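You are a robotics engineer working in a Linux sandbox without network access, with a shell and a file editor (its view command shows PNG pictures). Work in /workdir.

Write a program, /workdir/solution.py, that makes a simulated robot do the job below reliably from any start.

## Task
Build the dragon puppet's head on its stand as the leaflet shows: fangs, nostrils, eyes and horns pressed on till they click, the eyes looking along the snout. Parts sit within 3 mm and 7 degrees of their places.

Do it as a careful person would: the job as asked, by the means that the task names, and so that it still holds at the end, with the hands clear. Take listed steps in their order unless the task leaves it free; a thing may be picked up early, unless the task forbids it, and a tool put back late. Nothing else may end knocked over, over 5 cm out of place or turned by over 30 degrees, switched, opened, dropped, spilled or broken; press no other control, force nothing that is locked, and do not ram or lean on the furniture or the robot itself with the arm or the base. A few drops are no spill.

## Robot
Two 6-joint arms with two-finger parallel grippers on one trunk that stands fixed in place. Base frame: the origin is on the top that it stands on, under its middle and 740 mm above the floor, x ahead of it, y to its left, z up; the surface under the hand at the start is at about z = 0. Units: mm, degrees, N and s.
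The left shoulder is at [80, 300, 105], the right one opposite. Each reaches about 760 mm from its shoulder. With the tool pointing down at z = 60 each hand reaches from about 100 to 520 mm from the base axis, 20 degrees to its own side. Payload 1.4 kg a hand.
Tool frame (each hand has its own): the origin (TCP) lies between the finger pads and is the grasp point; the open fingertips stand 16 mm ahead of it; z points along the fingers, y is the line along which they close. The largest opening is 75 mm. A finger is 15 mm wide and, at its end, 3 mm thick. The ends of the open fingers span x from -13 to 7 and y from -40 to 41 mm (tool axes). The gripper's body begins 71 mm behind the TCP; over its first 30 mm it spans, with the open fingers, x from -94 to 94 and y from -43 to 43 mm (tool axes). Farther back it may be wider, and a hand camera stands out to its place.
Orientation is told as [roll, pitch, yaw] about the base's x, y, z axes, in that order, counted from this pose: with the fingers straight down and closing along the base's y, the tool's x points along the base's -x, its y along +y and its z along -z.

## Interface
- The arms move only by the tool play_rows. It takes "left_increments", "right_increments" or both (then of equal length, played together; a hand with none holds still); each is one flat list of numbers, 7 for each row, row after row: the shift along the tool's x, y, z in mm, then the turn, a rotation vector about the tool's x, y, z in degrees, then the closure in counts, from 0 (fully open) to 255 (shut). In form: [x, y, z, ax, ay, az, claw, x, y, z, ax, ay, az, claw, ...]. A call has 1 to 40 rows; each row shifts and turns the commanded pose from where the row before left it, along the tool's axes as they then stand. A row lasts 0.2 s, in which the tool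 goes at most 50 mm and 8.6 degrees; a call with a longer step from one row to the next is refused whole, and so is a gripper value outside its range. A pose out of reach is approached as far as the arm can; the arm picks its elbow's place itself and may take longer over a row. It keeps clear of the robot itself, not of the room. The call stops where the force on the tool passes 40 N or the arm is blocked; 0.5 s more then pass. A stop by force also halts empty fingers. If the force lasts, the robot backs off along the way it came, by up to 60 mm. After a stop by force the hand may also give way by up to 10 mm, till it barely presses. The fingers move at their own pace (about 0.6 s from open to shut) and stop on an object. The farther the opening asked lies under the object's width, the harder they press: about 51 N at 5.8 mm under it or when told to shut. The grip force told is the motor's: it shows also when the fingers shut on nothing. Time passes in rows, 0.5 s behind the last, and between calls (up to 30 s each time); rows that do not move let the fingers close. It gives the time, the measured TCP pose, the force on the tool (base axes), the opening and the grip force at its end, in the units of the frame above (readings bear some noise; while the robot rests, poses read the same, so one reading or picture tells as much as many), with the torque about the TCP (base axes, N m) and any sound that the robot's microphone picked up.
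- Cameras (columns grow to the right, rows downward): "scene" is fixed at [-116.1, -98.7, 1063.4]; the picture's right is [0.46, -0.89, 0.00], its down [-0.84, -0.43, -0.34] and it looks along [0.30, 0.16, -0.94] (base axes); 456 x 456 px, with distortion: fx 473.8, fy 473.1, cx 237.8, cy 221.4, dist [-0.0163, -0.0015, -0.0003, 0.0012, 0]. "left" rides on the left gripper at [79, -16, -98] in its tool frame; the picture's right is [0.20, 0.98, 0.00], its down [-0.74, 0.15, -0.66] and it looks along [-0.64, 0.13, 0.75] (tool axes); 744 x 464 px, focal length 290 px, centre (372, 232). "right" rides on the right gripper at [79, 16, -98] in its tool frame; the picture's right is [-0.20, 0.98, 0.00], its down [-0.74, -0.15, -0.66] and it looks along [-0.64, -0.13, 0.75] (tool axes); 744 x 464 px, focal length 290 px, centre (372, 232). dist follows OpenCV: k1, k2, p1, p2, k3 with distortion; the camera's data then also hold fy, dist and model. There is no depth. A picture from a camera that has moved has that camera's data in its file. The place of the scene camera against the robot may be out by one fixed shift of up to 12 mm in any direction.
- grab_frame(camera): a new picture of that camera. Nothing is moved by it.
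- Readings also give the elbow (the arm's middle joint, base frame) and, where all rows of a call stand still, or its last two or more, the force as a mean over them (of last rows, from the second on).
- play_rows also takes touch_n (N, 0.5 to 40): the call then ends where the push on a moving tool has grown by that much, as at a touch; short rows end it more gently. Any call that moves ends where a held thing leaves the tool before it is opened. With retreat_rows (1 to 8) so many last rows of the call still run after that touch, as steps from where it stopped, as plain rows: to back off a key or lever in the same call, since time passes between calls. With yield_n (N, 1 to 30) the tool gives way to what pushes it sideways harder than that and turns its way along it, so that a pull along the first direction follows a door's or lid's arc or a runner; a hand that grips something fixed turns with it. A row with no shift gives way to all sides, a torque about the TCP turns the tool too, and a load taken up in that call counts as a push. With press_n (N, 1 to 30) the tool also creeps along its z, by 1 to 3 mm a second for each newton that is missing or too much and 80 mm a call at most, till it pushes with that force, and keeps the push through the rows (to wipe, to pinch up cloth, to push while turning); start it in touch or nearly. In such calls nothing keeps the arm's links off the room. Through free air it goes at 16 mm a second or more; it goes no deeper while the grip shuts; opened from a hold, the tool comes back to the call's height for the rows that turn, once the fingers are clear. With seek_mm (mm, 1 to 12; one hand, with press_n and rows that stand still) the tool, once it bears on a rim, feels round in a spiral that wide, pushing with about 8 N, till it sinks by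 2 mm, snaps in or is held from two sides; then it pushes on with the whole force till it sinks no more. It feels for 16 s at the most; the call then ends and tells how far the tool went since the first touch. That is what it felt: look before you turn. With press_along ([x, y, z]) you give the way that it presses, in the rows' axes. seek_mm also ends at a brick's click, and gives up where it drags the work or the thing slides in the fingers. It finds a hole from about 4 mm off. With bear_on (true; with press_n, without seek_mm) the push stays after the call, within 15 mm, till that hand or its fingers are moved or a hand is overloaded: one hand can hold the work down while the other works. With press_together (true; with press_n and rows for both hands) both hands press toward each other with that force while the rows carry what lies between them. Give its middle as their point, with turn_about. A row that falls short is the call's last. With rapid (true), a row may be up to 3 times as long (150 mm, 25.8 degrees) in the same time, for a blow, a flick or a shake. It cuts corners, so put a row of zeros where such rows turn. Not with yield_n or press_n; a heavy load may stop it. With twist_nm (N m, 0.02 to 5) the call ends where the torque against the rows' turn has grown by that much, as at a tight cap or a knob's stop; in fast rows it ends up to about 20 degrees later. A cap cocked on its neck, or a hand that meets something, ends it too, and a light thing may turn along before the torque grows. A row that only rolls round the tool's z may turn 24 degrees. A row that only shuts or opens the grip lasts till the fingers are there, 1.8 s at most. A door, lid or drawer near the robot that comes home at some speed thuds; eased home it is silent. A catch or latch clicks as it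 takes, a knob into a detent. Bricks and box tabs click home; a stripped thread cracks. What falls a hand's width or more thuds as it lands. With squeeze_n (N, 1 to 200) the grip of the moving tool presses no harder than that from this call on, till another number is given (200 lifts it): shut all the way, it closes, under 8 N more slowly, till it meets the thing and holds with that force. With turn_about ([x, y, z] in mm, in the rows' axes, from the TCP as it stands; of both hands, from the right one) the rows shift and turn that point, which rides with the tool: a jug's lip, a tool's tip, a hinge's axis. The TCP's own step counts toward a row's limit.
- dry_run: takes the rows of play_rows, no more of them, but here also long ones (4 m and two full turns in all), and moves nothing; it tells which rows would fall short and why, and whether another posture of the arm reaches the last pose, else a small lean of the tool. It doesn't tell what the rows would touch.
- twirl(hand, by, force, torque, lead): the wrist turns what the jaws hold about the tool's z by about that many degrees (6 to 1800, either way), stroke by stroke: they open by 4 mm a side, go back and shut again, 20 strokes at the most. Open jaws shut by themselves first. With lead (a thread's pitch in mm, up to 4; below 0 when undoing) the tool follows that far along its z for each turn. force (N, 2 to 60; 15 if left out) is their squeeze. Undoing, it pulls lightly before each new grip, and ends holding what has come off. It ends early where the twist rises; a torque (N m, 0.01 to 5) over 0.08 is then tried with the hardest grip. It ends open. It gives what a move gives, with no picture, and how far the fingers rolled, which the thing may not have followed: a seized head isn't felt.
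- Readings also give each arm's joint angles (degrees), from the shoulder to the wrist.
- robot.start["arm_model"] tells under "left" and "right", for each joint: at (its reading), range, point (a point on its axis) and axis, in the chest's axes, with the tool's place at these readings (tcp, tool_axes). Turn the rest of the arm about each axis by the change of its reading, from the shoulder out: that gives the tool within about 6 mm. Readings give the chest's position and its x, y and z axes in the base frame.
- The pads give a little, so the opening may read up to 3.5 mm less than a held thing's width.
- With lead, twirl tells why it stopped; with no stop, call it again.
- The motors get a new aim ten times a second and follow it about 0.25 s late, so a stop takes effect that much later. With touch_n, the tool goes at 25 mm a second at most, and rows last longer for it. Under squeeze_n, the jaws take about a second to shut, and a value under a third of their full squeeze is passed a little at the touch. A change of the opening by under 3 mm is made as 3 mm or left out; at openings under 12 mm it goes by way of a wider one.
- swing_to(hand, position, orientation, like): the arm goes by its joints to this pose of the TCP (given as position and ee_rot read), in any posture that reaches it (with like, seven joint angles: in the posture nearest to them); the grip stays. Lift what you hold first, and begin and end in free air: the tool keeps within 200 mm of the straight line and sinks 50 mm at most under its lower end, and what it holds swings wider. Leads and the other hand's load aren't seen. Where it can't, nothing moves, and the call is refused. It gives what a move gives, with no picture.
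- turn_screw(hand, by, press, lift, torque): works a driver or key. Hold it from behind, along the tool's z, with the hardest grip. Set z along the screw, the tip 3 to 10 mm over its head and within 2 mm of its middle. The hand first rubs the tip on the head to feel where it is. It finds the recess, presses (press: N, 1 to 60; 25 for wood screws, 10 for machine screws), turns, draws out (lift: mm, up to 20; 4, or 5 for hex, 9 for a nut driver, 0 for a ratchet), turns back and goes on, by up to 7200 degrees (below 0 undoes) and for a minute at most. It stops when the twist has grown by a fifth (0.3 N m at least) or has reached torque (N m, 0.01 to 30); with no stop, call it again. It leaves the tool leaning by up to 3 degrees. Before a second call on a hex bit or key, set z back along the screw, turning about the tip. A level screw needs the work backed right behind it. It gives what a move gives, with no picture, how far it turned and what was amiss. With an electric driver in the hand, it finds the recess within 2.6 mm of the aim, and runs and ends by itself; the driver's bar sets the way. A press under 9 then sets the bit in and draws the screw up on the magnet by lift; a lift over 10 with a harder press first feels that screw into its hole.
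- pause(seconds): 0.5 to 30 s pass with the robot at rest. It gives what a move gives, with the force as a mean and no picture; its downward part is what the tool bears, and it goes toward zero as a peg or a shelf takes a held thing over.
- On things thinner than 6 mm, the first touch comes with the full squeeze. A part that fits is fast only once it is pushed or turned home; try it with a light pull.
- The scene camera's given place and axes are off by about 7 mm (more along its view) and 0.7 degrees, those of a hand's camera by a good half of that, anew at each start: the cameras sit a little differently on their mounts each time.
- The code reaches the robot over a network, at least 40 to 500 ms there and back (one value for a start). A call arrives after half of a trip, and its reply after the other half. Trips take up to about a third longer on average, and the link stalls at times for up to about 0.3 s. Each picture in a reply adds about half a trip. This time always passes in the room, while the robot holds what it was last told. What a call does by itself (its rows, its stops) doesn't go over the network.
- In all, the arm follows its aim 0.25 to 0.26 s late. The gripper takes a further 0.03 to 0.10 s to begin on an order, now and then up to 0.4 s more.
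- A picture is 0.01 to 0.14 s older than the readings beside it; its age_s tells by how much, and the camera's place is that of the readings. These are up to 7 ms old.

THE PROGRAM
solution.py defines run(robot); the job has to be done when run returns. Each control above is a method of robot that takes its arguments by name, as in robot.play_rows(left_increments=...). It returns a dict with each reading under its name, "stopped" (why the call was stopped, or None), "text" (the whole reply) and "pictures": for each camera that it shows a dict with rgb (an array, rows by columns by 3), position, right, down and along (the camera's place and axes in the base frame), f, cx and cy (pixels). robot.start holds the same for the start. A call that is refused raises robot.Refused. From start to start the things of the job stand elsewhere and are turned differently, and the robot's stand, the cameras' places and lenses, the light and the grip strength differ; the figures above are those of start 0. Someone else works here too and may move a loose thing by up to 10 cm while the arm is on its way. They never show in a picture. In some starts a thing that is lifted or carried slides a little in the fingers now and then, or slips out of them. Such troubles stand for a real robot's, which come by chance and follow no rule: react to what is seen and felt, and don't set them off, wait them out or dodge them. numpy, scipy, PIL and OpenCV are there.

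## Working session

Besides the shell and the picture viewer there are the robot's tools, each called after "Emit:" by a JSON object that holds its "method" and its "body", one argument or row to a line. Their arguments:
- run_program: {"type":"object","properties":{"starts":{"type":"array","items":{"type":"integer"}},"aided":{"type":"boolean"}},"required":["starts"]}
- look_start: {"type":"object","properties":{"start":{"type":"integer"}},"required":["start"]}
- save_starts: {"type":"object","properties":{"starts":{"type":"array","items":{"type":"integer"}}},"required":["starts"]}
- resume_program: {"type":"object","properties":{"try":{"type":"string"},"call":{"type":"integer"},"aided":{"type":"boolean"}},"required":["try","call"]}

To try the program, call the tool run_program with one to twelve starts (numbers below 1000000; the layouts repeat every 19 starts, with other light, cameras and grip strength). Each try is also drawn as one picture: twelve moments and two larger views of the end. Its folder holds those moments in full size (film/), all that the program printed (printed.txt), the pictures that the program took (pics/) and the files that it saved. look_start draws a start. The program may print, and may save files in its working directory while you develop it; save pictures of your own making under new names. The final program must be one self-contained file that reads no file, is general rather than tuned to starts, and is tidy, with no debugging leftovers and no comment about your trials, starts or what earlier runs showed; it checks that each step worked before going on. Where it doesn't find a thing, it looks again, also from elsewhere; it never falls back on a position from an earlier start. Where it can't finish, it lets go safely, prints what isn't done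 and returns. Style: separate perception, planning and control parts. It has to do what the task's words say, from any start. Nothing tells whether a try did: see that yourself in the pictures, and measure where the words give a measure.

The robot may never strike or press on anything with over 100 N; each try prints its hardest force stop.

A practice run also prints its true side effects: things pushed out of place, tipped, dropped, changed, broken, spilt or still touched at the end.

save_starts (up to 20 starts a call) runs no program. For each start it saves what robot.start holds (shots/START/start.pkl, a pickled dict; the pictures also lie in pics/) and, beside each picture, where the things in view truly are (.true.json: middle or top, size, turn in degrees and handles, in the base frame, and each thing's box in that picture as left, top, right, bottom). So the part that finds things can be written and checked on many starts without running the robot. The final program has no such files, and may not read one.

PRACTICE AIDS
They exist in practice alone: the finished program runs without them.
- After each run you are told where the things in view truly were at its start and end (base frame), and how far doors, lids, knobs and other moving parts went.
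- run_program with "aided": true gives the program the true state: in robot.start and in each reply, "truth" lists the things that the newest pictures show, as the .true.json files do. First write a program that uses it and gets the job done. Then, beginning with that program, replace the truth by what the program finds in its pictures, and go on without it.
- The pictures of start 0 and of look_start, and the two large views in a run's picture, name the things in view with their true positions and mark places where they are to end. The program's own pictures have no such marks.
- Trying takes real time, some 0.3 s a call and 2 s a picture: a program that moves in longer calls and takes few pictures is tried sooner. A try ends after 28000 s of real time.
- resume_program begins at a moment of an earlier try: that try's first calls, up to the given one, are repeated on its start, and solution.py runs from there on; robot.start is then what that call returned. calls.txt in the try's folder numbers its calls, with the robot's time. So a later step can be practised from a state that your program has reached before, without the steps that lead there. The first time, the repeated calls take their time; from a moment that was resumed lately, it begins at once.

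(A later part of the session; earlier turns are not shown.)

```bash
cd /workdir && wc -l src/* && cat sub.py && cat src/a_geometry.py
```

```text
   220 src/a_geometry.py
   149 src/b_solids.py
   247 src/c_kit.py
   402 src/d_fitting.py
   243 src/d_search.py
   358 src/e_world.py
   280 src/f_space.py
   437 src/g_grasping.py
   142 src/h_control.py
   456 src/i_job.py
  2934 total
def sub(f,a,b,c=1):
    f='src/'+f if '/' not in f and f[1]=='_' else f
    s=open(f).read(); assert a in s,(f,a[:60]); open(f,'w').write(s.replace(a,b) if c==0 else s.replace(a,b,c))
def cut(f,a,b,new):
    "replace from start marker a up to (not including) marker b"
    f='src/'+f if '/' not in f and f[1]=='_' else f
    s=open(f).read(); i=s.index(a); j=s.index(b,i+1) if b else len(s); open(f,'w').write(s[:i]+new+s[j:])
"""Builds the dragon puppet's head on its stand with two arms.

Parts of the program, in order: geometry and kinematics, the kit's shapes,
perception, planning, control, and the job itself. Units are mm, degrees, N.
"""
import collections
import contextlib
import functools
import itertools
import math
import time

import cv2
import numpy as np
from scipy.optimize import least_squares
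from scipy.spatial import ConvexHull, cKDTree
from scipy.spatial.transform import Rotation

# ======================================================================
# Geometry and kinematics
# ======================================================================

X, Y, Z = np.eye(3)
SIDES = ("left", "right")
SIGN = {"left": 1, "right": -1}
OTHER = {"left": "right", "right": "left"}
RANDOM = np.random.default_rng(0)
TOOL_DOWN = np.diag([-1.0, 1.0, -1.0])

ARM_BASE = np.array([60.0, 300.0, 105.0])
SHOULDER, UPPER_ARM, FOREARM, WRIST, HAND, TCP_OFFSET = 20.0, 264.0, 252.25, 74.0, 166.3, 44.0
ELBOW_BEND = 13.77
JOINT_LOW = np.array([-100.0, -88.0, 24.0, -88.0, 10.0, -118.0])
JOINT_HIGH = np.array([100.0, 118.0, 175.0, 88.0, 170.0, 118.0])
STIFFNESS = np.radians([80.0, 80.0, 80.0, 10.0, 10.0, 10.0])


class Trouble(Exception):
    """A step did not come off and has to be tried anew or given up."""


class NoWay(Trouble):
    """No way was found to where an arm should go."""


class NoGrip(Trouble):
    """A part cannot be gripped as it lies."""


class OutOfReach(Trouble):
    """The robot would not take an arm all the way."""


def unit(v):
    v = np.asarray(v, float)
    return v / np.maximum(np.linalg.norm(v, axis=-1, keepdims=True), 1e-12)


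def norm(v):
    return np.linalg.norm(v, axis=-1)


def turn(vector):
    """Rotation matrix of a rotation vector in degrees."""
    return cv2.Rodrigues(np.radians(np.asarray(vector, float)))[0]


def turn_vector(rotation):
    return Rotation.from_matrix(rotation[..., :3, :3]).as_rotvec(degrees=True)


def angle_between(a, b):
    return math.degrees(math.acos(np.clip(unit(a) @ unit(b), -1, 1)))


def turn_onto(a, b):
    """Smallest rotation that takes direction a to direction b."""
    axis = np.cross(a, b)
    if norm(axis) < 1e-9:
        axis = np.cross(a, X if abs(unit(a)[0]) < 0.9 else Y)
    return turn(unit(axis) * angle_between(a, b))


def pose(rotation=None, position=(0, 0, 0)):
    out = np.eye(4)
    if rotation is not None:
        out[:3, :3] = rotation
    out[:3, 3] = position
    return out


def shifted(frame, shift):
    return pose(frame[:3, :3], frame[:3, 3] + shift)


def turned_about(frame, rotation, point):
    return pose(rotation @ frame[:3, :3], point + rotation @ (frame[:3, 3] - point))


def inverse(frame):
    return pose(frame[:3, :3].T, -frame[:3, :3].T @ frame[:3, 3])


def apply(frame, points):
    return np.asarray(points, float) @ frame[:3, :3].T + frame[:3, 3]


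def blend(a, b, share):
    rotation = a[:3, :3] @ turn(turn_vector(a[:3, :3].T @ b[:3, :3]) * share)
    return pose(rotation, a[:3, 3] + (b[:3, 3] - a[:3, 3]) * share)


def gap(a, b):
    """Distance and angle between two poses."""
    return norm(a[:3, 3] - b[:3, 3]), norm(turn_vector(a[:3, :3].T @ b[:3, :3]))


def arm_base(side):
    return ARM_BASE * [1, SIGN[side], 1]


def forward(side, joints):
    """Tool poses, and points and axes of the six joints, for joint angles of shape (..., 6)."""
    s = SIGN[side]
    q = np.radians(joints)[..., None]
    heading = -s * q[..., 0, :]
    out = np.cos(heading) * X + np.sin(heading) * Y
    across = np.cos(heading) * Y - np.sin(heading) * X

    def leaning(angle):
        return np.sin(angle) * out + np.cos(angle) * Z

    pitch = q[..., 1, :] + q[..., 2, :] + q[..., 3, :]
    base = arm_base(side) + 0 * out
    shoulder = base + SHOULDER * out
    elbow = shoulder + UPPER_ARM * leaning(q[..., 1, :])
    wrist = elbow + FOREARM * leaning(q[..., 1, :] + q[..., 2, :] - math.radians(ELBOW_BEND))
    hand = wrist + WRIST * leaning(pitch)
    swing, roll = s * (q[..., 4, :] - math.pi / 2), -s * q[..., 5, :]
    hinge = leaning(pitch + math.pi / 2)
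    z = np.cos(swing) * leaning(pitch) + np.sin(swing) * across
    sideways = np.cos(swing) * across - np.sin(swing) * leaning(pitch)
    x = np.cos(roll) * hinge + np.sin(roll) * sideways
    y = np.cos(roll) * sideways - np.sin(roll) * hinge
    tool = np.zeros(out.shape[:-1] + (4, 4))
    tool[..., :3, :] = np.stack([x, y, z, hand + HAND * z + TCP_OFFSET * x], -1)
    tool[..., 3, 3] = 1
    points = np.stack([base, shoulder, elbow, wrist, hand, hand], -2)
    axes = np.stack([-s * Z + 0 * out, across, across, across, -s * hinge, -s * z], -2)
    return tool, points, axes


def backward(side, tool):
    """Joint angles for tool poses of shape (..., 4, 4); out of reach, the elbow comes out straight."""
    s = SIGN[side]
    x, z = tool[..., :3, 0], tool[..., :3, 2]
    hand = tool[..., :3, 3] - HAND * z - TCP_OFFSET * x - arm_base(side)
    heading = np.arctan2(hand[..., 1], hand[..., 0])
    cos, sin = np.cos(heading), np.sin(heading)
    z_out, z_across = z[..., 0] * cos + z[..., 1] * sin, z[..., 1] * cos - z[..., 0] * sin
    x_out, x_across = x[..., 0] * cos + x[..., 1] * sin, x[..., 1] * cos - x[..., 0] * sin
    swing = np.arcsin(np.clip(z_across, -1, 1))
    pitch = np.arctan2(z_out, z[..., 2]) % (2 * math.pi)
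    x_along = x_out * np.sin(pitch) + x[..., 2] * np.cos(pitch)
    roll = np.arctan2(np.cos(swing) * x_across - np.sin(swing) * x_along,
                      x_out * np.cos(pitch) - x[..., 2] * np.sin(pitch))
    reach = np.hypot(hand[..., 0], hand[..., 1]) - SHOULDER - WRIST * np.sin(pitch)
    height = hand[..., 2] - WRIST * np.cos(pitch)
    bend = np.arccos(np.clip((reach ** 2 + height ** 2 - UPPER_ARM ** 2 - FOREARM ** 2)
                             / (2 * UPPER_ARM * FOREARM), -1, 1))
    shoulder = np.arctan2(reach, height) - np.arctan2(FOREARM * np.sin(bend), UPPER_ARM + FOREARM * np.cos(bend))
    elbow = bend + math.radians(ELBOW_BEND)
    return np.degrees(np.stack([-s * heading, shoulder, elbow, pitch - shoulder - elbow,
                                math.pi / 2 + s * swing, -s * roll], -1))


def joint_margin(joints):
    return np.minimum(joints - JOINT_LOW, JOINT_HIGH - joints).min(-1)


def joint_torques(chain, point, force):
    """Torques (N m) that a force at a point of the tool puts on the joints."""
    _, points, axes = chain
    lever = np.asarray(point)[..., None, :] - points
    return (np.cross(lever, np.asarray(force)[..., None, :]) * axes).sum(-1) / 1000


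def weight_torques(side, joints):
    """Torques (N m) of the arm's own weight."""
    tool, points, axes = forward(side, joints)
    _, shoulder, elbow, wrist, hand, _ = np.moveaxis(points, -2, 0)
    camera = tool[..., :3, 3] + tool[..., :3, :3] @ [79.0, 0.0, -98.0]
    masses = ((1.0, (shoulder + 2 * elbow) / 3, 2), (1.0, (elbow + 2 * wrist) / 3, 3), (0.4, hand, 4),
              (0.7, hand + 70 * tool[..., :3, 2], 6), (0.08, camera, 6))
    total = 0
    for mass, centre, joints_before in masses:
        torque = (np.cross(centre[..., None, :] - points, -Z) * axes).sum(-1)
        total = total + mass * 9.81e-3 * torque * (np.arange(6) < joints_before)
    return total


def frames_along(z, towards):
    """Rotations with the given z axes whose x axes lie as near as can be to towards."""
    z = unit(z)
    y = unit(np.cross(z, towards))
    return np.stack([np.cross(y, z), y, np.broadcast_to(z, y.shape)], -1)


def poses(rotations, positions):
    out = np.zeros(np.broadcast_shapes(rotations.shape[:-2], np.shape(positions)[:-1]) + (4, 4))
    out[..., :3, :3], out[..., :3, 3], out[..., 3, 3] = rotations, positions, 1
    return out


def moved_by(frames, shifts):
    return poses(frames[..., :3, :3], frames[..., :3, 3] + shifts)


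def turns_about(axis, angles):
    return Rotation.from_rotvec(np.asarray(angles, float)[:, None] * axis, degrees=True).as_matrix()
```

```bash
cd /workdir && cat src/h_control.py
```

```text
# ======================================================================
# Control
# ======================================================================

STICTION = np.array([0.07, 0.13, 0.13, 0.1, 0.1, 0.1])


class Rig:
    """The robot, with the newest readings of both arms and all that it has heard."""

    def __init__(self, robot):
        self.robot, self.sounds = robot, []
        self.arms = {side: Arm(self, side, robot.start) for side in SIDES}

    def call(self, control, **arguments):
        try:
            reply = getattr(self.robot, control)(**arguments)
        except self.robot.Refused as refusal:
            raise Trouble(f"{control} was refused: {refusal}") from refusal
        for arm in self.arms.values():
            arm.read(reply)
        self.sounds += [reply["heard"]] if reply.get("heard") else []
        return reply

    def picture(self, camera):
        return self.robot.grab_frame(camera=camera)["pictures"][camera]


class Friction:
    """How far each joint stays behind its aim: by a droop and, against the way that it moves, by stiction."""

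    def __init__(self):
        self.state = np.c_[np.zeros(6), STICTION]
        self.covariance = np.tile(np.diag([0.6, 0.04]) ** 2, (6, 1, 1))

    def lag(self, ways):
        return self.state[:, 0] + ways * self.state[:, 1]

    def doubt(self, spread):
        self.covariance += np.diag([spread, 0.01]) ** 2

    def learn(self, ways, lags):
        rows = np.c_[np.abs(ways), ways]
        spread = (self.covariance * rows[:, None]).sum(-1)
        gain = spread / ((rows * spread).sum(1) + (STICTION * 0.8) ** 2)[:, None]
        self.state += gain * (lags - self.lag(ways))[:, None]
        self.state[:, 1] = np.clip(self.state[:, 1], 0.02, 0.8)
        self.covariance -= gain[:, :, None] * spread[:, None]


def ways_of(steps, least):
    return np.sign(steps) * (np.abs(steps) > least)


class Arm:
    """One arm, driven by its joint angles. aim is where the motors were last told to go."""

    def __init__(self, rig, side, start):
        self.rig, self.side = rig, side
        self.joints = backward(side, read_pose(start, side))
        self.aim, self.turned_at = self.joints.copy(), self.joints.copy()
        self.headings, self.claw, self.friction = np.zeros(6), 0.0, Friction()
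        self.read(start)

    def read(self, reply):
        self.opening, self.force = reply[self.side + "_opening"], np.array(reply[self.side + "_contact_force"])
        self.joints = backward(self.side, read_pose(reply, self.side))
        step = self.joints - self.turned_at
        moved = np.abs(step) > 0.07
        self.headings = np.where(moved, np.clip(self.headings + step / 0.12, -1, 1), self.headings)
        self.turned_at = np.where(moved, self.joints, self.turned_at)

    def play(self, aims, rest=0, **options):
        """Sends one row for each aim, then rows at rest. A stop leaves the aim about where the arm is, and is Trouble."""
        aims = np.clip(np.vstack([aims] + [aims[-1]] * rest), JOINT_LOW - [0, 0, 8, 0, 6, 0], JOINT_HIGH + [0, 0, 0, 0, 6, 0])
        for first in range(0, len(aims), 40):
            tools = forward(self.side, np.vstack([self.aim, aims[first:first + 40]]))[0]
            steps = np.linalg.inv(tools[:-1]) @ tools[1:]
            rows = np.c_[steps[:, :3, 3], turn_vector(steps), np.full(len(steps), self.claw)]
            reply = self.rig.call("play_rows", **{self.side + "_increments": rows.ravel().tolist()}, **options)
            self.aim = aims[first:first + 40][-1]
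            if reply["stopped"] or "out of reach" in reply["text"]:
                self.aim = self.joints.copy()
                if reply["stopped"]:
                    raise Trouble(f"the {self.side} arm was stopped: {reply['stopped']}")
                raise OutOfReach(f"a pose is out of the {self.side} arm's reach")

    def paced(self, start, end, step, easing=0.0):
        """Aims from start to end, at most step (mm) apart and closer near the ends."""
        fine = between(start, end, 2.0)
        tools = forward(self.side, fine)[0]
        relative = np.linalg.inv(tools[:-1]) @ tools[1:]
        length = np.max([norm(relative[:, :3, 3]), norm(turn_vector(relative)) * 5.5,
                         stretch(fine[:-1], fine[1:]) * 0.6], 0) + 1e-9
        along = np.cumsum(length) - length / 2
        pace = np.minimum(step, 4 + easing * np.minimum(along, along[-1] - along)) if easing else step
        clock = np.r_[0, np.cumsum(length / pace)]
        shares = np.interp(np.linspace(0, clock[-1], math.ceil(clock[-1]) + 1)[1:], clock, np.linspace(0, 1, len(fine)))
        return start + (end - start) * shares[:, None]

    def follow(self, path, step=42.0):
        """Goes along the corners of a path of the joints and comes to rest."""
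        ways = ways_of(np.diff(path, axis=0), 0.4)
        corners = [self.aim] + [joints + self.friction.lag(way) for joints, way in zip(path[1:], ways)]
        self.play(np.vstack([self.paced(a, b, step, 0.7) for a, b in zip(corners, corners[1:])]), rest=2)
        self.headings = np.where(ways[-1] != 0, ways[-1], self.headings)
        self.friction.doubt(0.3)
        self.friction.learn(ways[-1], self.aim - self.joints)

    def glide(self, path, free=True):
        """Goes through closely spaced postures, making up for friction. Only in free air does it learn about that."""
        ways, anchor, aims = np.zeros(6), self.joints, []
        for joints in path:
            moving = np.abs(joints - anchor) > 0.03
            ways, anchor = np.where(moving, np.sign(joints - anchor), ways), np.where(moving, joints, anchor)
            aims.append(joints + self.friction.lag(ways))
        way = stretch(self.joints, path[-1])
        self.play(np.array(aims), rest=3)
        if free:
            self.friction.doubt(0.04 + 0.002 * way)
            self.friction.learn(ways, self.aim - self.joints)

    def settle(self, joints, within, tries=4):
        """Corrects till the tool is within so many mm of where these joints put it."""
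        for _ in range(tries):
            now, goal = forward(self.side, np.array([self.joints, joints]))[0]
            if norm((goal - now)[:3, 3] * [1, 1, 0.5]) < within and gap(now, goal)[1] < 0.3 + within:
                break
            self.glide(between(self.joints, joints, 3.0)[1:])

    def push(self, joints, beyond):
        """Aims beyond a posture, so that the soft joints push."""
        self.play(self.paced(self.aim, joints + beyond + self.friction.lag(np.tanh(beyond / 0.3)), 4.0), rest=2)

    def holds(self, width):
        return max(width - 4.5, 1.0) < self.opening < width + 2.0

    def grip(self, opening, **options):
        self.claw = float(np.clip(255 * (1 - opening / FULL_OPENING), 0, 255))
        self.play(self.aim[None], rest=2, **options)
```

```bash
cd /workdir && cat src/i_job.py
```

```text
# ======================================================================
# Control: moves that go by what the cameras see
# ======================================================================

WIDE_SEARCH = (14, 9, 6, 4, 2.5)


class Hands:
    """Both arms at work in the world."""

    def __init__(self, robot):
        self.rig, self.world = Rig(robot), World(robot.start)
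        self.arms = self.rig.arms

    def other(self, arm):
        return self.arms[OTHER[arm.side]]

    def space(self, arm, without=()):
        return self.world.space(arm.side, self.other(arm), without)

    def tool(self, arm):
        return self.world.tool(arm).pose()

    def look(self, arm):
        return self.world.hand_view(self.rig.picture(arm.side), arm, self.other(arm))

    def travel(self, arm, goal, room=ROOMY):
        held = self.world.held[arm.side]
        load = load_balls(SHAPES[held.kind], held.in_hand()) if held else NO_LOAD
        for more in (0, 8, 14):
            with contextlib.suppress(OutOfReach):
                return arm.follow(high_path(self.space(arm), arm.joints, goal, arm.opening, load, room + more))
        raise NoWay(f"the {arm.side} arm does not get there")

    def travel_to(self, arm, tool):
        self.travel(arm, self.world.errors[arm.side].joints_for(tool))

    def glide(self, arm, corners, within=None, step=3.0):
        """Takes the tool in straight lines through some poses. In free air it can settle within so many mm."""
        corners = [self.tool(arm)] + corners
        path = self.world.tool(arm).readings_for(np.array([
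            blend(a, b, share) for a, b in zip(corners, corners[1:])
            for share in np.linspace(0, 1, int(max(gap(a, b)[0], 3 * gap(a, b)[1]) / step) + 2)[1:]]))
        arm.glide(path, free=within is not None)
        if within:
            arm.settle(path[-1], within)

    def park(self, arm, room=ROOMY):
        """Folds an arm up, turned as far outward as there is room for."""
        options = np.array([[-heading, -15.0, 70.0, 70.0, 90.0, 0.0] for heading in range(70, -1, -10)])
        if stretch(options, arm.joints).min() > 20:
            self.travel(arm, options[np.argmax(self.space(arm).clearance(options, FULL_OPENING) > 30)], room)

    def tour(self, stops, room=ROOMY):
        """Takes a picture at each of the postures that can be got to, one arm after the other."""
        views = []
        for side, arm in self.arms.items():
            left = [joints for whose, joints in stops if whose == side]
            if left:
                self.park(self.other(arm), room)
            while left:
                with contextlib.suppress(NoWay):
                    self.travel(arm, left.pop(int(np.argmin(stretch(np.array(left), arm.joints)))), room)
                    views.append(self.look(arm))
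        if not views:
            raise Trouble("no place to look from")
        return views

    def back_out(self, arm, opening):
        """Opens the fingers and draws them back."""
        arm.grip(opening)
        self.world.held[arm.side] = None
        arm.friction.doubt(0.5)
        self.glide(arm, [self.tool(arm) @ pose(None, -STANDOFF * Z)])

    def let_go(self, arm):
        self.back_out(arm, self.world.held[arm.side].grip.openings)

    def close_on(self, arm, body, start, grip, views):
        """Takes hold of a part as if its pose were start, looking again on the way there."""
        world, as_if = self.world, inverse(body.pose()) @ start

        def tool_at(back):
            return shifted(body.pose() @ as_if, max(world.settling(body), -0.5) * Z) @ grip.tools @ pose(None, -back * Z)

        arm.grip(grip.openings)
        backs = STANDOFF + np.arange(0, 50, 8)
        postures = world.errors[arm.side].joints_for(np.array([tool_at(back) for back in backs]))
        room = np.minimum(self.space(arm).clearance(postures, arm.opening), 7)
        best = np.argmax(np.where(reachable(postures, 1), room, -np.inf))
        self.travel(arm, postures[best])
        try:
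            for stages, within in (((backs[best], 12), 1.0), ((12, 0), 0.5), ((0,), 0.4)):
                views = views + [self.look(arm)]
                found = world.fit(views, [body])
                if not body.seat and gone(found, views[-1], body):
                    raise Trouble(f"the {body.kind} is no longer there")
                if len(stages) > 1 or gap(self.tool(arm), tool_at(0))[0] > 0.7:
                    self.glide(arm, [tool_at(back) for back in stages], within)
            in_hand = inverse(self.tool(arm)) @ body.pose() @ as_if
            arm.grip(0)
            if not arm.holds(grip.widths):
                raise Trouble(f"the {body.kind} is not in the grip")
        except Trouble:
            self.back_out(arm, grip.openings)
            raise
        world.take(arm.side, body, Held(body.kind, in_hand, grip))

    def set_down(self, arm, goal):
        """Puts the held part on the mat or the table."""
        world, held = self.world, self.world.held[arm.side]

        def tool_at(height):
            return shifted(goal, height * Z) @ inverse(held.in_hand())

        self.travel_to(arm, tool_at(20))
        world.fit([self.look(arm)], [])
        self.glide(arm, [tool_at(5)], 1.0)
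        self.glide(arm, [tool_at(-2.5)], step=1.5)
        world.loose.append(loose_body(held.kind, fallen(held.kind, self.tool(arm) @ held.in_hand())))
        self.let_go(arm)

    def nudge(self, body, side, tool, shift):
        """Sweeps a part along with shut fingers."""
        arm, on_part = self.arms[side], inverse(body.pose()) @ tool
        self.park(self.other(arm))
        arm.grip(0)
        self.travel_to(arm, shifted(tool, STANDOFF * Z))
        body.frame = Frame(body.pose(), Unknown([0.01] * 3 + [2.0] * 3))
        try:
            for height in (8, 0):
                self.world.fit([self.look(arm)], [body])
                self.glide(arm, [shifted(body.pose() @ on_part, height * Z)], 0.6)
            self.glide(arm, [shifted(body.pose() @ on_part, shift)], step=1.5)
            body.frame = loose_body(body.kind, shifted(body.pose(), 0.9 * shift)).frame
        finally:
            self.glide(arm, [shifted(self.tool(arm), STANDOFF * Z)])

    def observe(self, helper, part, anchors, views):
        """Takes the free hand's camera to where it tells most about the part in the other hand."""
        world, arm = self.world, self.other(helper)
        around = world.things() + arm_bodies(world.tool(arm), arm.opening) + [part]
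        for joints in telling_views(self.space(helper), helper.opening, part, anchors, around, 3, views, 28):
            with contextlib.suppress(NoWay):
                return self.travel(helper, joints)

    def hand_over(self, arm, goal, grip):
        """Holds a part out for the other hand, which takes it in the given grip."""
        world, taker = self.world, self.other(arm)
        self.travel_to(arm, goal @ inverse(world.held[arm.side].in_hand()))
        views = [self.look(arm)]
        world.fit(views, [], WIDE_SEARCH)
        part = views[0].loads[0]
        self.observe(taker, part, [], views)
        views.append(self.look(taker))
        world.fit(views, [], WIDE_SEARCH)
        self.close_on(taker, part, part.pose(), grip, views)
        self.let_go(arm)

    @contextlib.contextmanager
    def pushing(self, arm, point, way):
        """Gives a function that sets how hard the arm pushes at a point along a way. Afterwards the push ends."""
        joints, start = arm.joints.copy(), self.tool(arm)
        on_tool = apply(inverse(start), point)

        def push(force):
            arm.push(arm.joints, pushing_aims(self.world.tool(arm).chain(), apply(self.tool(arm), on_tool), force * way))
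            return (apply(self.tool(arm), on_tool) - point) @ way

        try:
            yield push
        finally:
            arm.push(joints, np.zeros(6))

    @contextlib.contextmanager
    def bearing_on(self, arm, base, spots, way, force):
        """Pushes on one of some spots of a base with shut fingers. Spots and way are told in its axes."""
        way = base.pose()[:3, :3] @ way
        tool, spot = plan_poke(self.space(arm), apply(base.pose(), spots), way, force)
        tool, spot = inverse(base.pose()) @ tool, apply(inverse(base.pose()), spot)
        arm.grip(0)
        self.travel_to(arm, shifted(base.pose() @ tool, -STANDOFF * way))
        self.world.fit([self.look(arm)], [base])
        try:
            self.glide(arm, [shifted(base.pose() @ tool, -4 * way)], 1.0)
            self.glide(arm, [shifted(base.pose() @ tool, 2 * way)], step=2)
            with self.pushing(arm, apply(base.pose(), spot), way) as push:
                push(force)
                yield
        finally:
            self.glide(arm, [shifted(self.tool(arm), -STANDOFF * way)])


class Fitting:
    """The putting of a held part into its seat. Its goal is told in the axes of the seat's base."""

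    def __init__(self, hands, arm, seat, goal):
        self.hands, self.world, self.arm, self.seat, self.goal = hands, hands.world, arm, seat, goal
        self.helper, self.base, self.held = hands.other(arm), hands.world.base(seat), hands.world.held[arm.side]
        self.views = []
        hands.rig.sounds.clear()

    def place(self):
        return self.base.pose() @ self.goal

    def tool_at(self, height, aside=0 * Z):
        return self.place() @ pose(None, height * Z + aside) @ inverse(self.held.in_hand())

    def offset(self):
        """The part's pose as told from its goal."""
        return inverse(self.place()) @ self.hands.tool(self.arm) @ self.held.in_hand()

    def height(self):
        return self.offset()[2, 3]

    def clicked(self):
        return "snap" in self.hands.rig.sounds

    def watch(self, arms, widths=(4, 2.5, 2)):
        self.views = self.views[-4:] + [self.hands.look(arm) for arm in arms]
        return self.world.fit(self.views, [self.base], widths)

    def align(self):
        """Brings the part just over its seat, watched by both hands' cameras."""
        hands, height = self.hands, self.seat.depth + HOVER
        hands.travel_to(self.arm, self.tool_at(height + 8))
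        self.watch([self.arm], WIDE_SEARCH)
        hands.observe(self.helper, self.views[0].loads[0], [self.base], self.views)
        self.watch([self.helper], WIDE_SEARCH[1:])
        for _ in range(4):
            hands.glide(self.arm, [self.tool_at(height)], 0.45)
            self.watch([self.arm, self.helper])
            if norm(self.offset()[:2, 3]) < 0.7 and norm(turn_vector(self.offset())) < 1.2:
                break

    def wiggle(self, height):
        """Rubs the part round about on what it has caught on."""
        turns = np.linspace(0, 3, 25)
        spiral = level(np.c_[np.cos(2 * math.pi * turns), np.sin(2 * math.pi * turns)] * (1 + turns[:, None]), 0.0)
        self.hands.glide(self.arm, [self.tool_at(height, aside) for aside in [*spiral, 0 * Z]])

    def lower(self):
        """Lowers the part into its seat as far as it goes with a light push."""
        wiggled = False
        while True:
            before = min(self.height(), self.seat.depth)
            aim = before - 6 if before > 7.5 else -2
            self.hands.glide(self.arm, [self.tool_at(aim)], step=2)
            caught = self.height() > max(before - 2, 3.2)
            if wiggled if caught else aim == -2:
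                return
            if caught:
                self.wiggle(aim)
                wiggled = True

    def withdraw(self):
        self.hands.glide(self.arm, [self.tool_at(self.seat.depth + HOVER + 8, self.offset()[:3, 3] * [1, 1, 0])])

    def press(self):
        """Presses the part home, harder and harder, while the other hand keeps the head from tipping."""
        hands, place, to_go = self.hands, self.place(), max(self.height(), 0)
        with contextlib.ExitStack() as stack:
            spots = self.world.holding_spots(self.seat)
            with contextlib.suppress(() if self.seat.clicks else NoWay):
                if len(spots):
                    stack.enter_context(hands.bearing_on(self.helper, self.base, spots, -Z, HOLD_DOWN))
            point = apply(hands.tool(self.arm) @ self.held.in_hand(), self.held.pivot)
            push = stack.enter_context(hands.pushing(self.arm, point, -place[:3, 2]))
            for force in (7, 12, 17, 22, 27, 31, 34) if self.seat.clicks else (6, 10, 14, 18):
                sunk = push(force) - to_go
                if self.clicked() or sunk > (3 + 0.7 * force if self.seat.clicks else 0.25 * force):
                    break


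# ======================================================================
# The job
# ======================================================================

class Builder(Hands):
    """Puts the head together, step by step."""

    def sweep(self, cells, distances, times, most, obstacles=()):
        """Views that show each of the cells several times."""
        for arm in self.arms.values():
            self.park(arm, 22)
        spaces = {side: self.space(arm) for side, arm in self.arms.items()}
        return self.tour(covering_views(spaces, cells.reshape(-1, 3), distances, times, most, 26, obstacles), 22)

    def survey(self):
        self.world.place_mat(self.rig.robot.start["pictures"]["scene"])
        self.world.take_in(self.sweep(self.world.cells(-250, 190, -540, 541, 35), (230, 330), 4, 22))

    def seek(self, kind):
        """Looks for a kind where a part was last seen or lost, and then all over the table."""
        world = self.world
        while not world.lying(kind):
            if not world.trails:
                world.search(self.sweep(world.open_cells(world.on_table(30)), (190, 300), 3, 24, world.things()),
                             world.on_table(5))
                break
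            trail = world.trails.pop()
            world.search(self.sweep(world.open_cells(world.round_about(trail, 25)), (170, 260), 4, 7, world.things()),
                         world.round_about(trail, 4))
        if not world.lying(kind):
            raise Trouble(f"no {kind} is in sight")

    def inspect(self, arm, body):
        """Looks at a loose part from near by. Gives the part as found anew, and the views."""
        world, views = self.world, []
        self.park(self.other(arm))
        for count in (3, 2, 2):
            postures = telling_views(self.space(arm), arm.opening, body, [], world.things(), count, views)
            views += self.tour([(arm.side, joints) for joints in postures])
            body = world.review(body, views)
            if body.sure:
                break
        return body, views

    def fetch(self, seat):
        """Picks up a part for a seat."""
        world = self.world
        self.seek(seat.kind)
        cost, side, body = min(((*CarryPlanner(world, seat, body).outlook(), body) for body in world.lying(seat.kind)),
                               key=lambda option: option[0])
        body, views = self.inspect(self.arms[side], body)
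        if body.kind != seat.kind:
            return
        planner = CarryPlanner(world, seat, body)
        try:
            carry = planner.plan()
        except NoGrip:
            return self.nudge(body, *planner.plan_nudge())
        arm = self.arms[carry.side]
        body.frame = loose_body(body.kind, body.pose(), 5.0, 3.0).frame
        self.park(self.other(arm))
        self.close_on(arm, body, carry.start, carry.grip, views)
        world.held[arm.side].carry = carry
        self.glide(arm, [shifted(self.tool(arm), 22 * Z)])
        arm.friction.doubt(0.5)

    def deliver(self, arm, seat):
        """Takes the held part to its seat, or to where it can be gripped better."""
        world, held = self.world, self.world.held[arm.side]
        carry, held.carry = held.carry or CarryPlanner(world, seat, side=arm.side).plan(), None
        held.tries += 1
        self.park(self.other(arm))
        if carry.to == "ground":
            return self.set_down(arm, carry.goal)
        if carry.to == "hand":
            return self.hand_over(arm, carry.goal, carry.onward)
        fitting = Fitting(self, arm, seat, inverse(world.base(seat).pose()) @ carry.goal)
        fitting.align()
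        try:
            fitting.lower()
            if fitting.height() > seat.depth - 2:
                raise Trouble(f"the {seat.kind} does not go in")
        except Trouble:
            fitting.withdraw()
            raise
        self.finish(fitting, leverage(world.tool(arm).chain(), fitting.place()) < 0.55)

    def regrip(self, body):
        """Takes hold of a part that sits on its seat, to press it home."""
        world, seat = self.world, body.seat
        carry = CarryPlanner(world, seat, body).plan_press()
        arm = self.arms[carry.side]
        goal = inverse(world.base(seat).pose()) @ carry.goal
        body.frame = loose_body(body.kind, carry.start, 1.0, 1.5).frame
        self.park(self.other(arm))
        self.close_on(arm, body, carry.start, carry.grip, [])
        self.finish(Fitting(self, arm, seat, goal), True)

    def finish(self, fitting, suited):
        """Presses a part home if it needs that and the grip is suited, lets go of it and looks how it sits."""
        world, seat, arm = self.world, fitting.seat, fitting.arm
        try:
            if suited and (not fitting.clicked() if seat.clicks else fitting.height() > 1.2):
                fitting.press()
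        finally:
            body = world.set_on(seat, fitting.goal)
            self.let_go(arm)
            body.home = fitting.clicked()
        world.check(body, [self.look(arm), self.look(fitting.helper)])

    def advance(self, seat):
        """Does the next thing that a seat needs."""
        holders = [arm for arm in self.arms.values() if self.world.held[arm.side]]
        if holders:
            self.deliver(holders[0], seat)
        elif self.world.on_seat(seat):
            self.regrip(self.world.on_seat(seat))
        else:
            self.fetch(seat)

    def notice_losses(self):
        for side, arm in self.arms.items():
            held = self.world.held[side]
            if held and not arm.holds(held.grip.widths):
                self.world.lose(side, self.tool(arm)[:3, 3])
                arm.grip(held.grip.openings)

    def mount(self, seat):
        for _ in range(14):
            try:
                self.notice_losses()
                self.advance(seat)
            except Trouble as trouble:
                print(f"{seat.kind}: {trouble}")
            if self.world.on_seat(seat) and self.world.on_seat(seat).home:
                return
        raise Trouble(f"the {seat.kind} is not in place")

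    def review_head(self):
        """Looks at the head from all round. Parts that have left their seats are wanted again."""
        world = self.world
        points = np.array([body.centre() for body in world.built])
        views = self.sweep(points, (150, 230), 3, 6)
        world.review_built(views)

    def leave(self):
        """Puts down what the hands still hold and takes them clear of the work."""
        for arm in self.arms.values():
            held = self.world.held[arm.side]
            for _ in range(3):
                with contextlib.suppress(Trouble):
                    self.notice_losses()
                    if self.world.held[arm.side]:
                        seat = next(seat for seat in SEATS if seat.kind == held.kind)
                        self.set_down(arm, CarryPlanner(self.world, seat, side=arm.side).plan_release().goal)
                    self.park(arm)
                    break

    def undone(self):
        return [seat for seat in SEATS if not (self.world.on_seat(seat) and self.world.on_seat(seat).home)]

    def build(self):
        self.survey()
        for _ in range(2):
            for seat in self.undone():
                self.mount(seat)
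            self.review_head()
            if not self.undone():
                return


def run(robot):
    builder = Builder(robot)
    try:
        builder.build()
    except Trouble as trouble:
        print(f"Giving up: {trouble}.")
    builder.leave()
    undone = ", ".join(seat.kind for seat in builder.undone())
    print(f"Not done: {undone}." if undone else "The head is built.")
```

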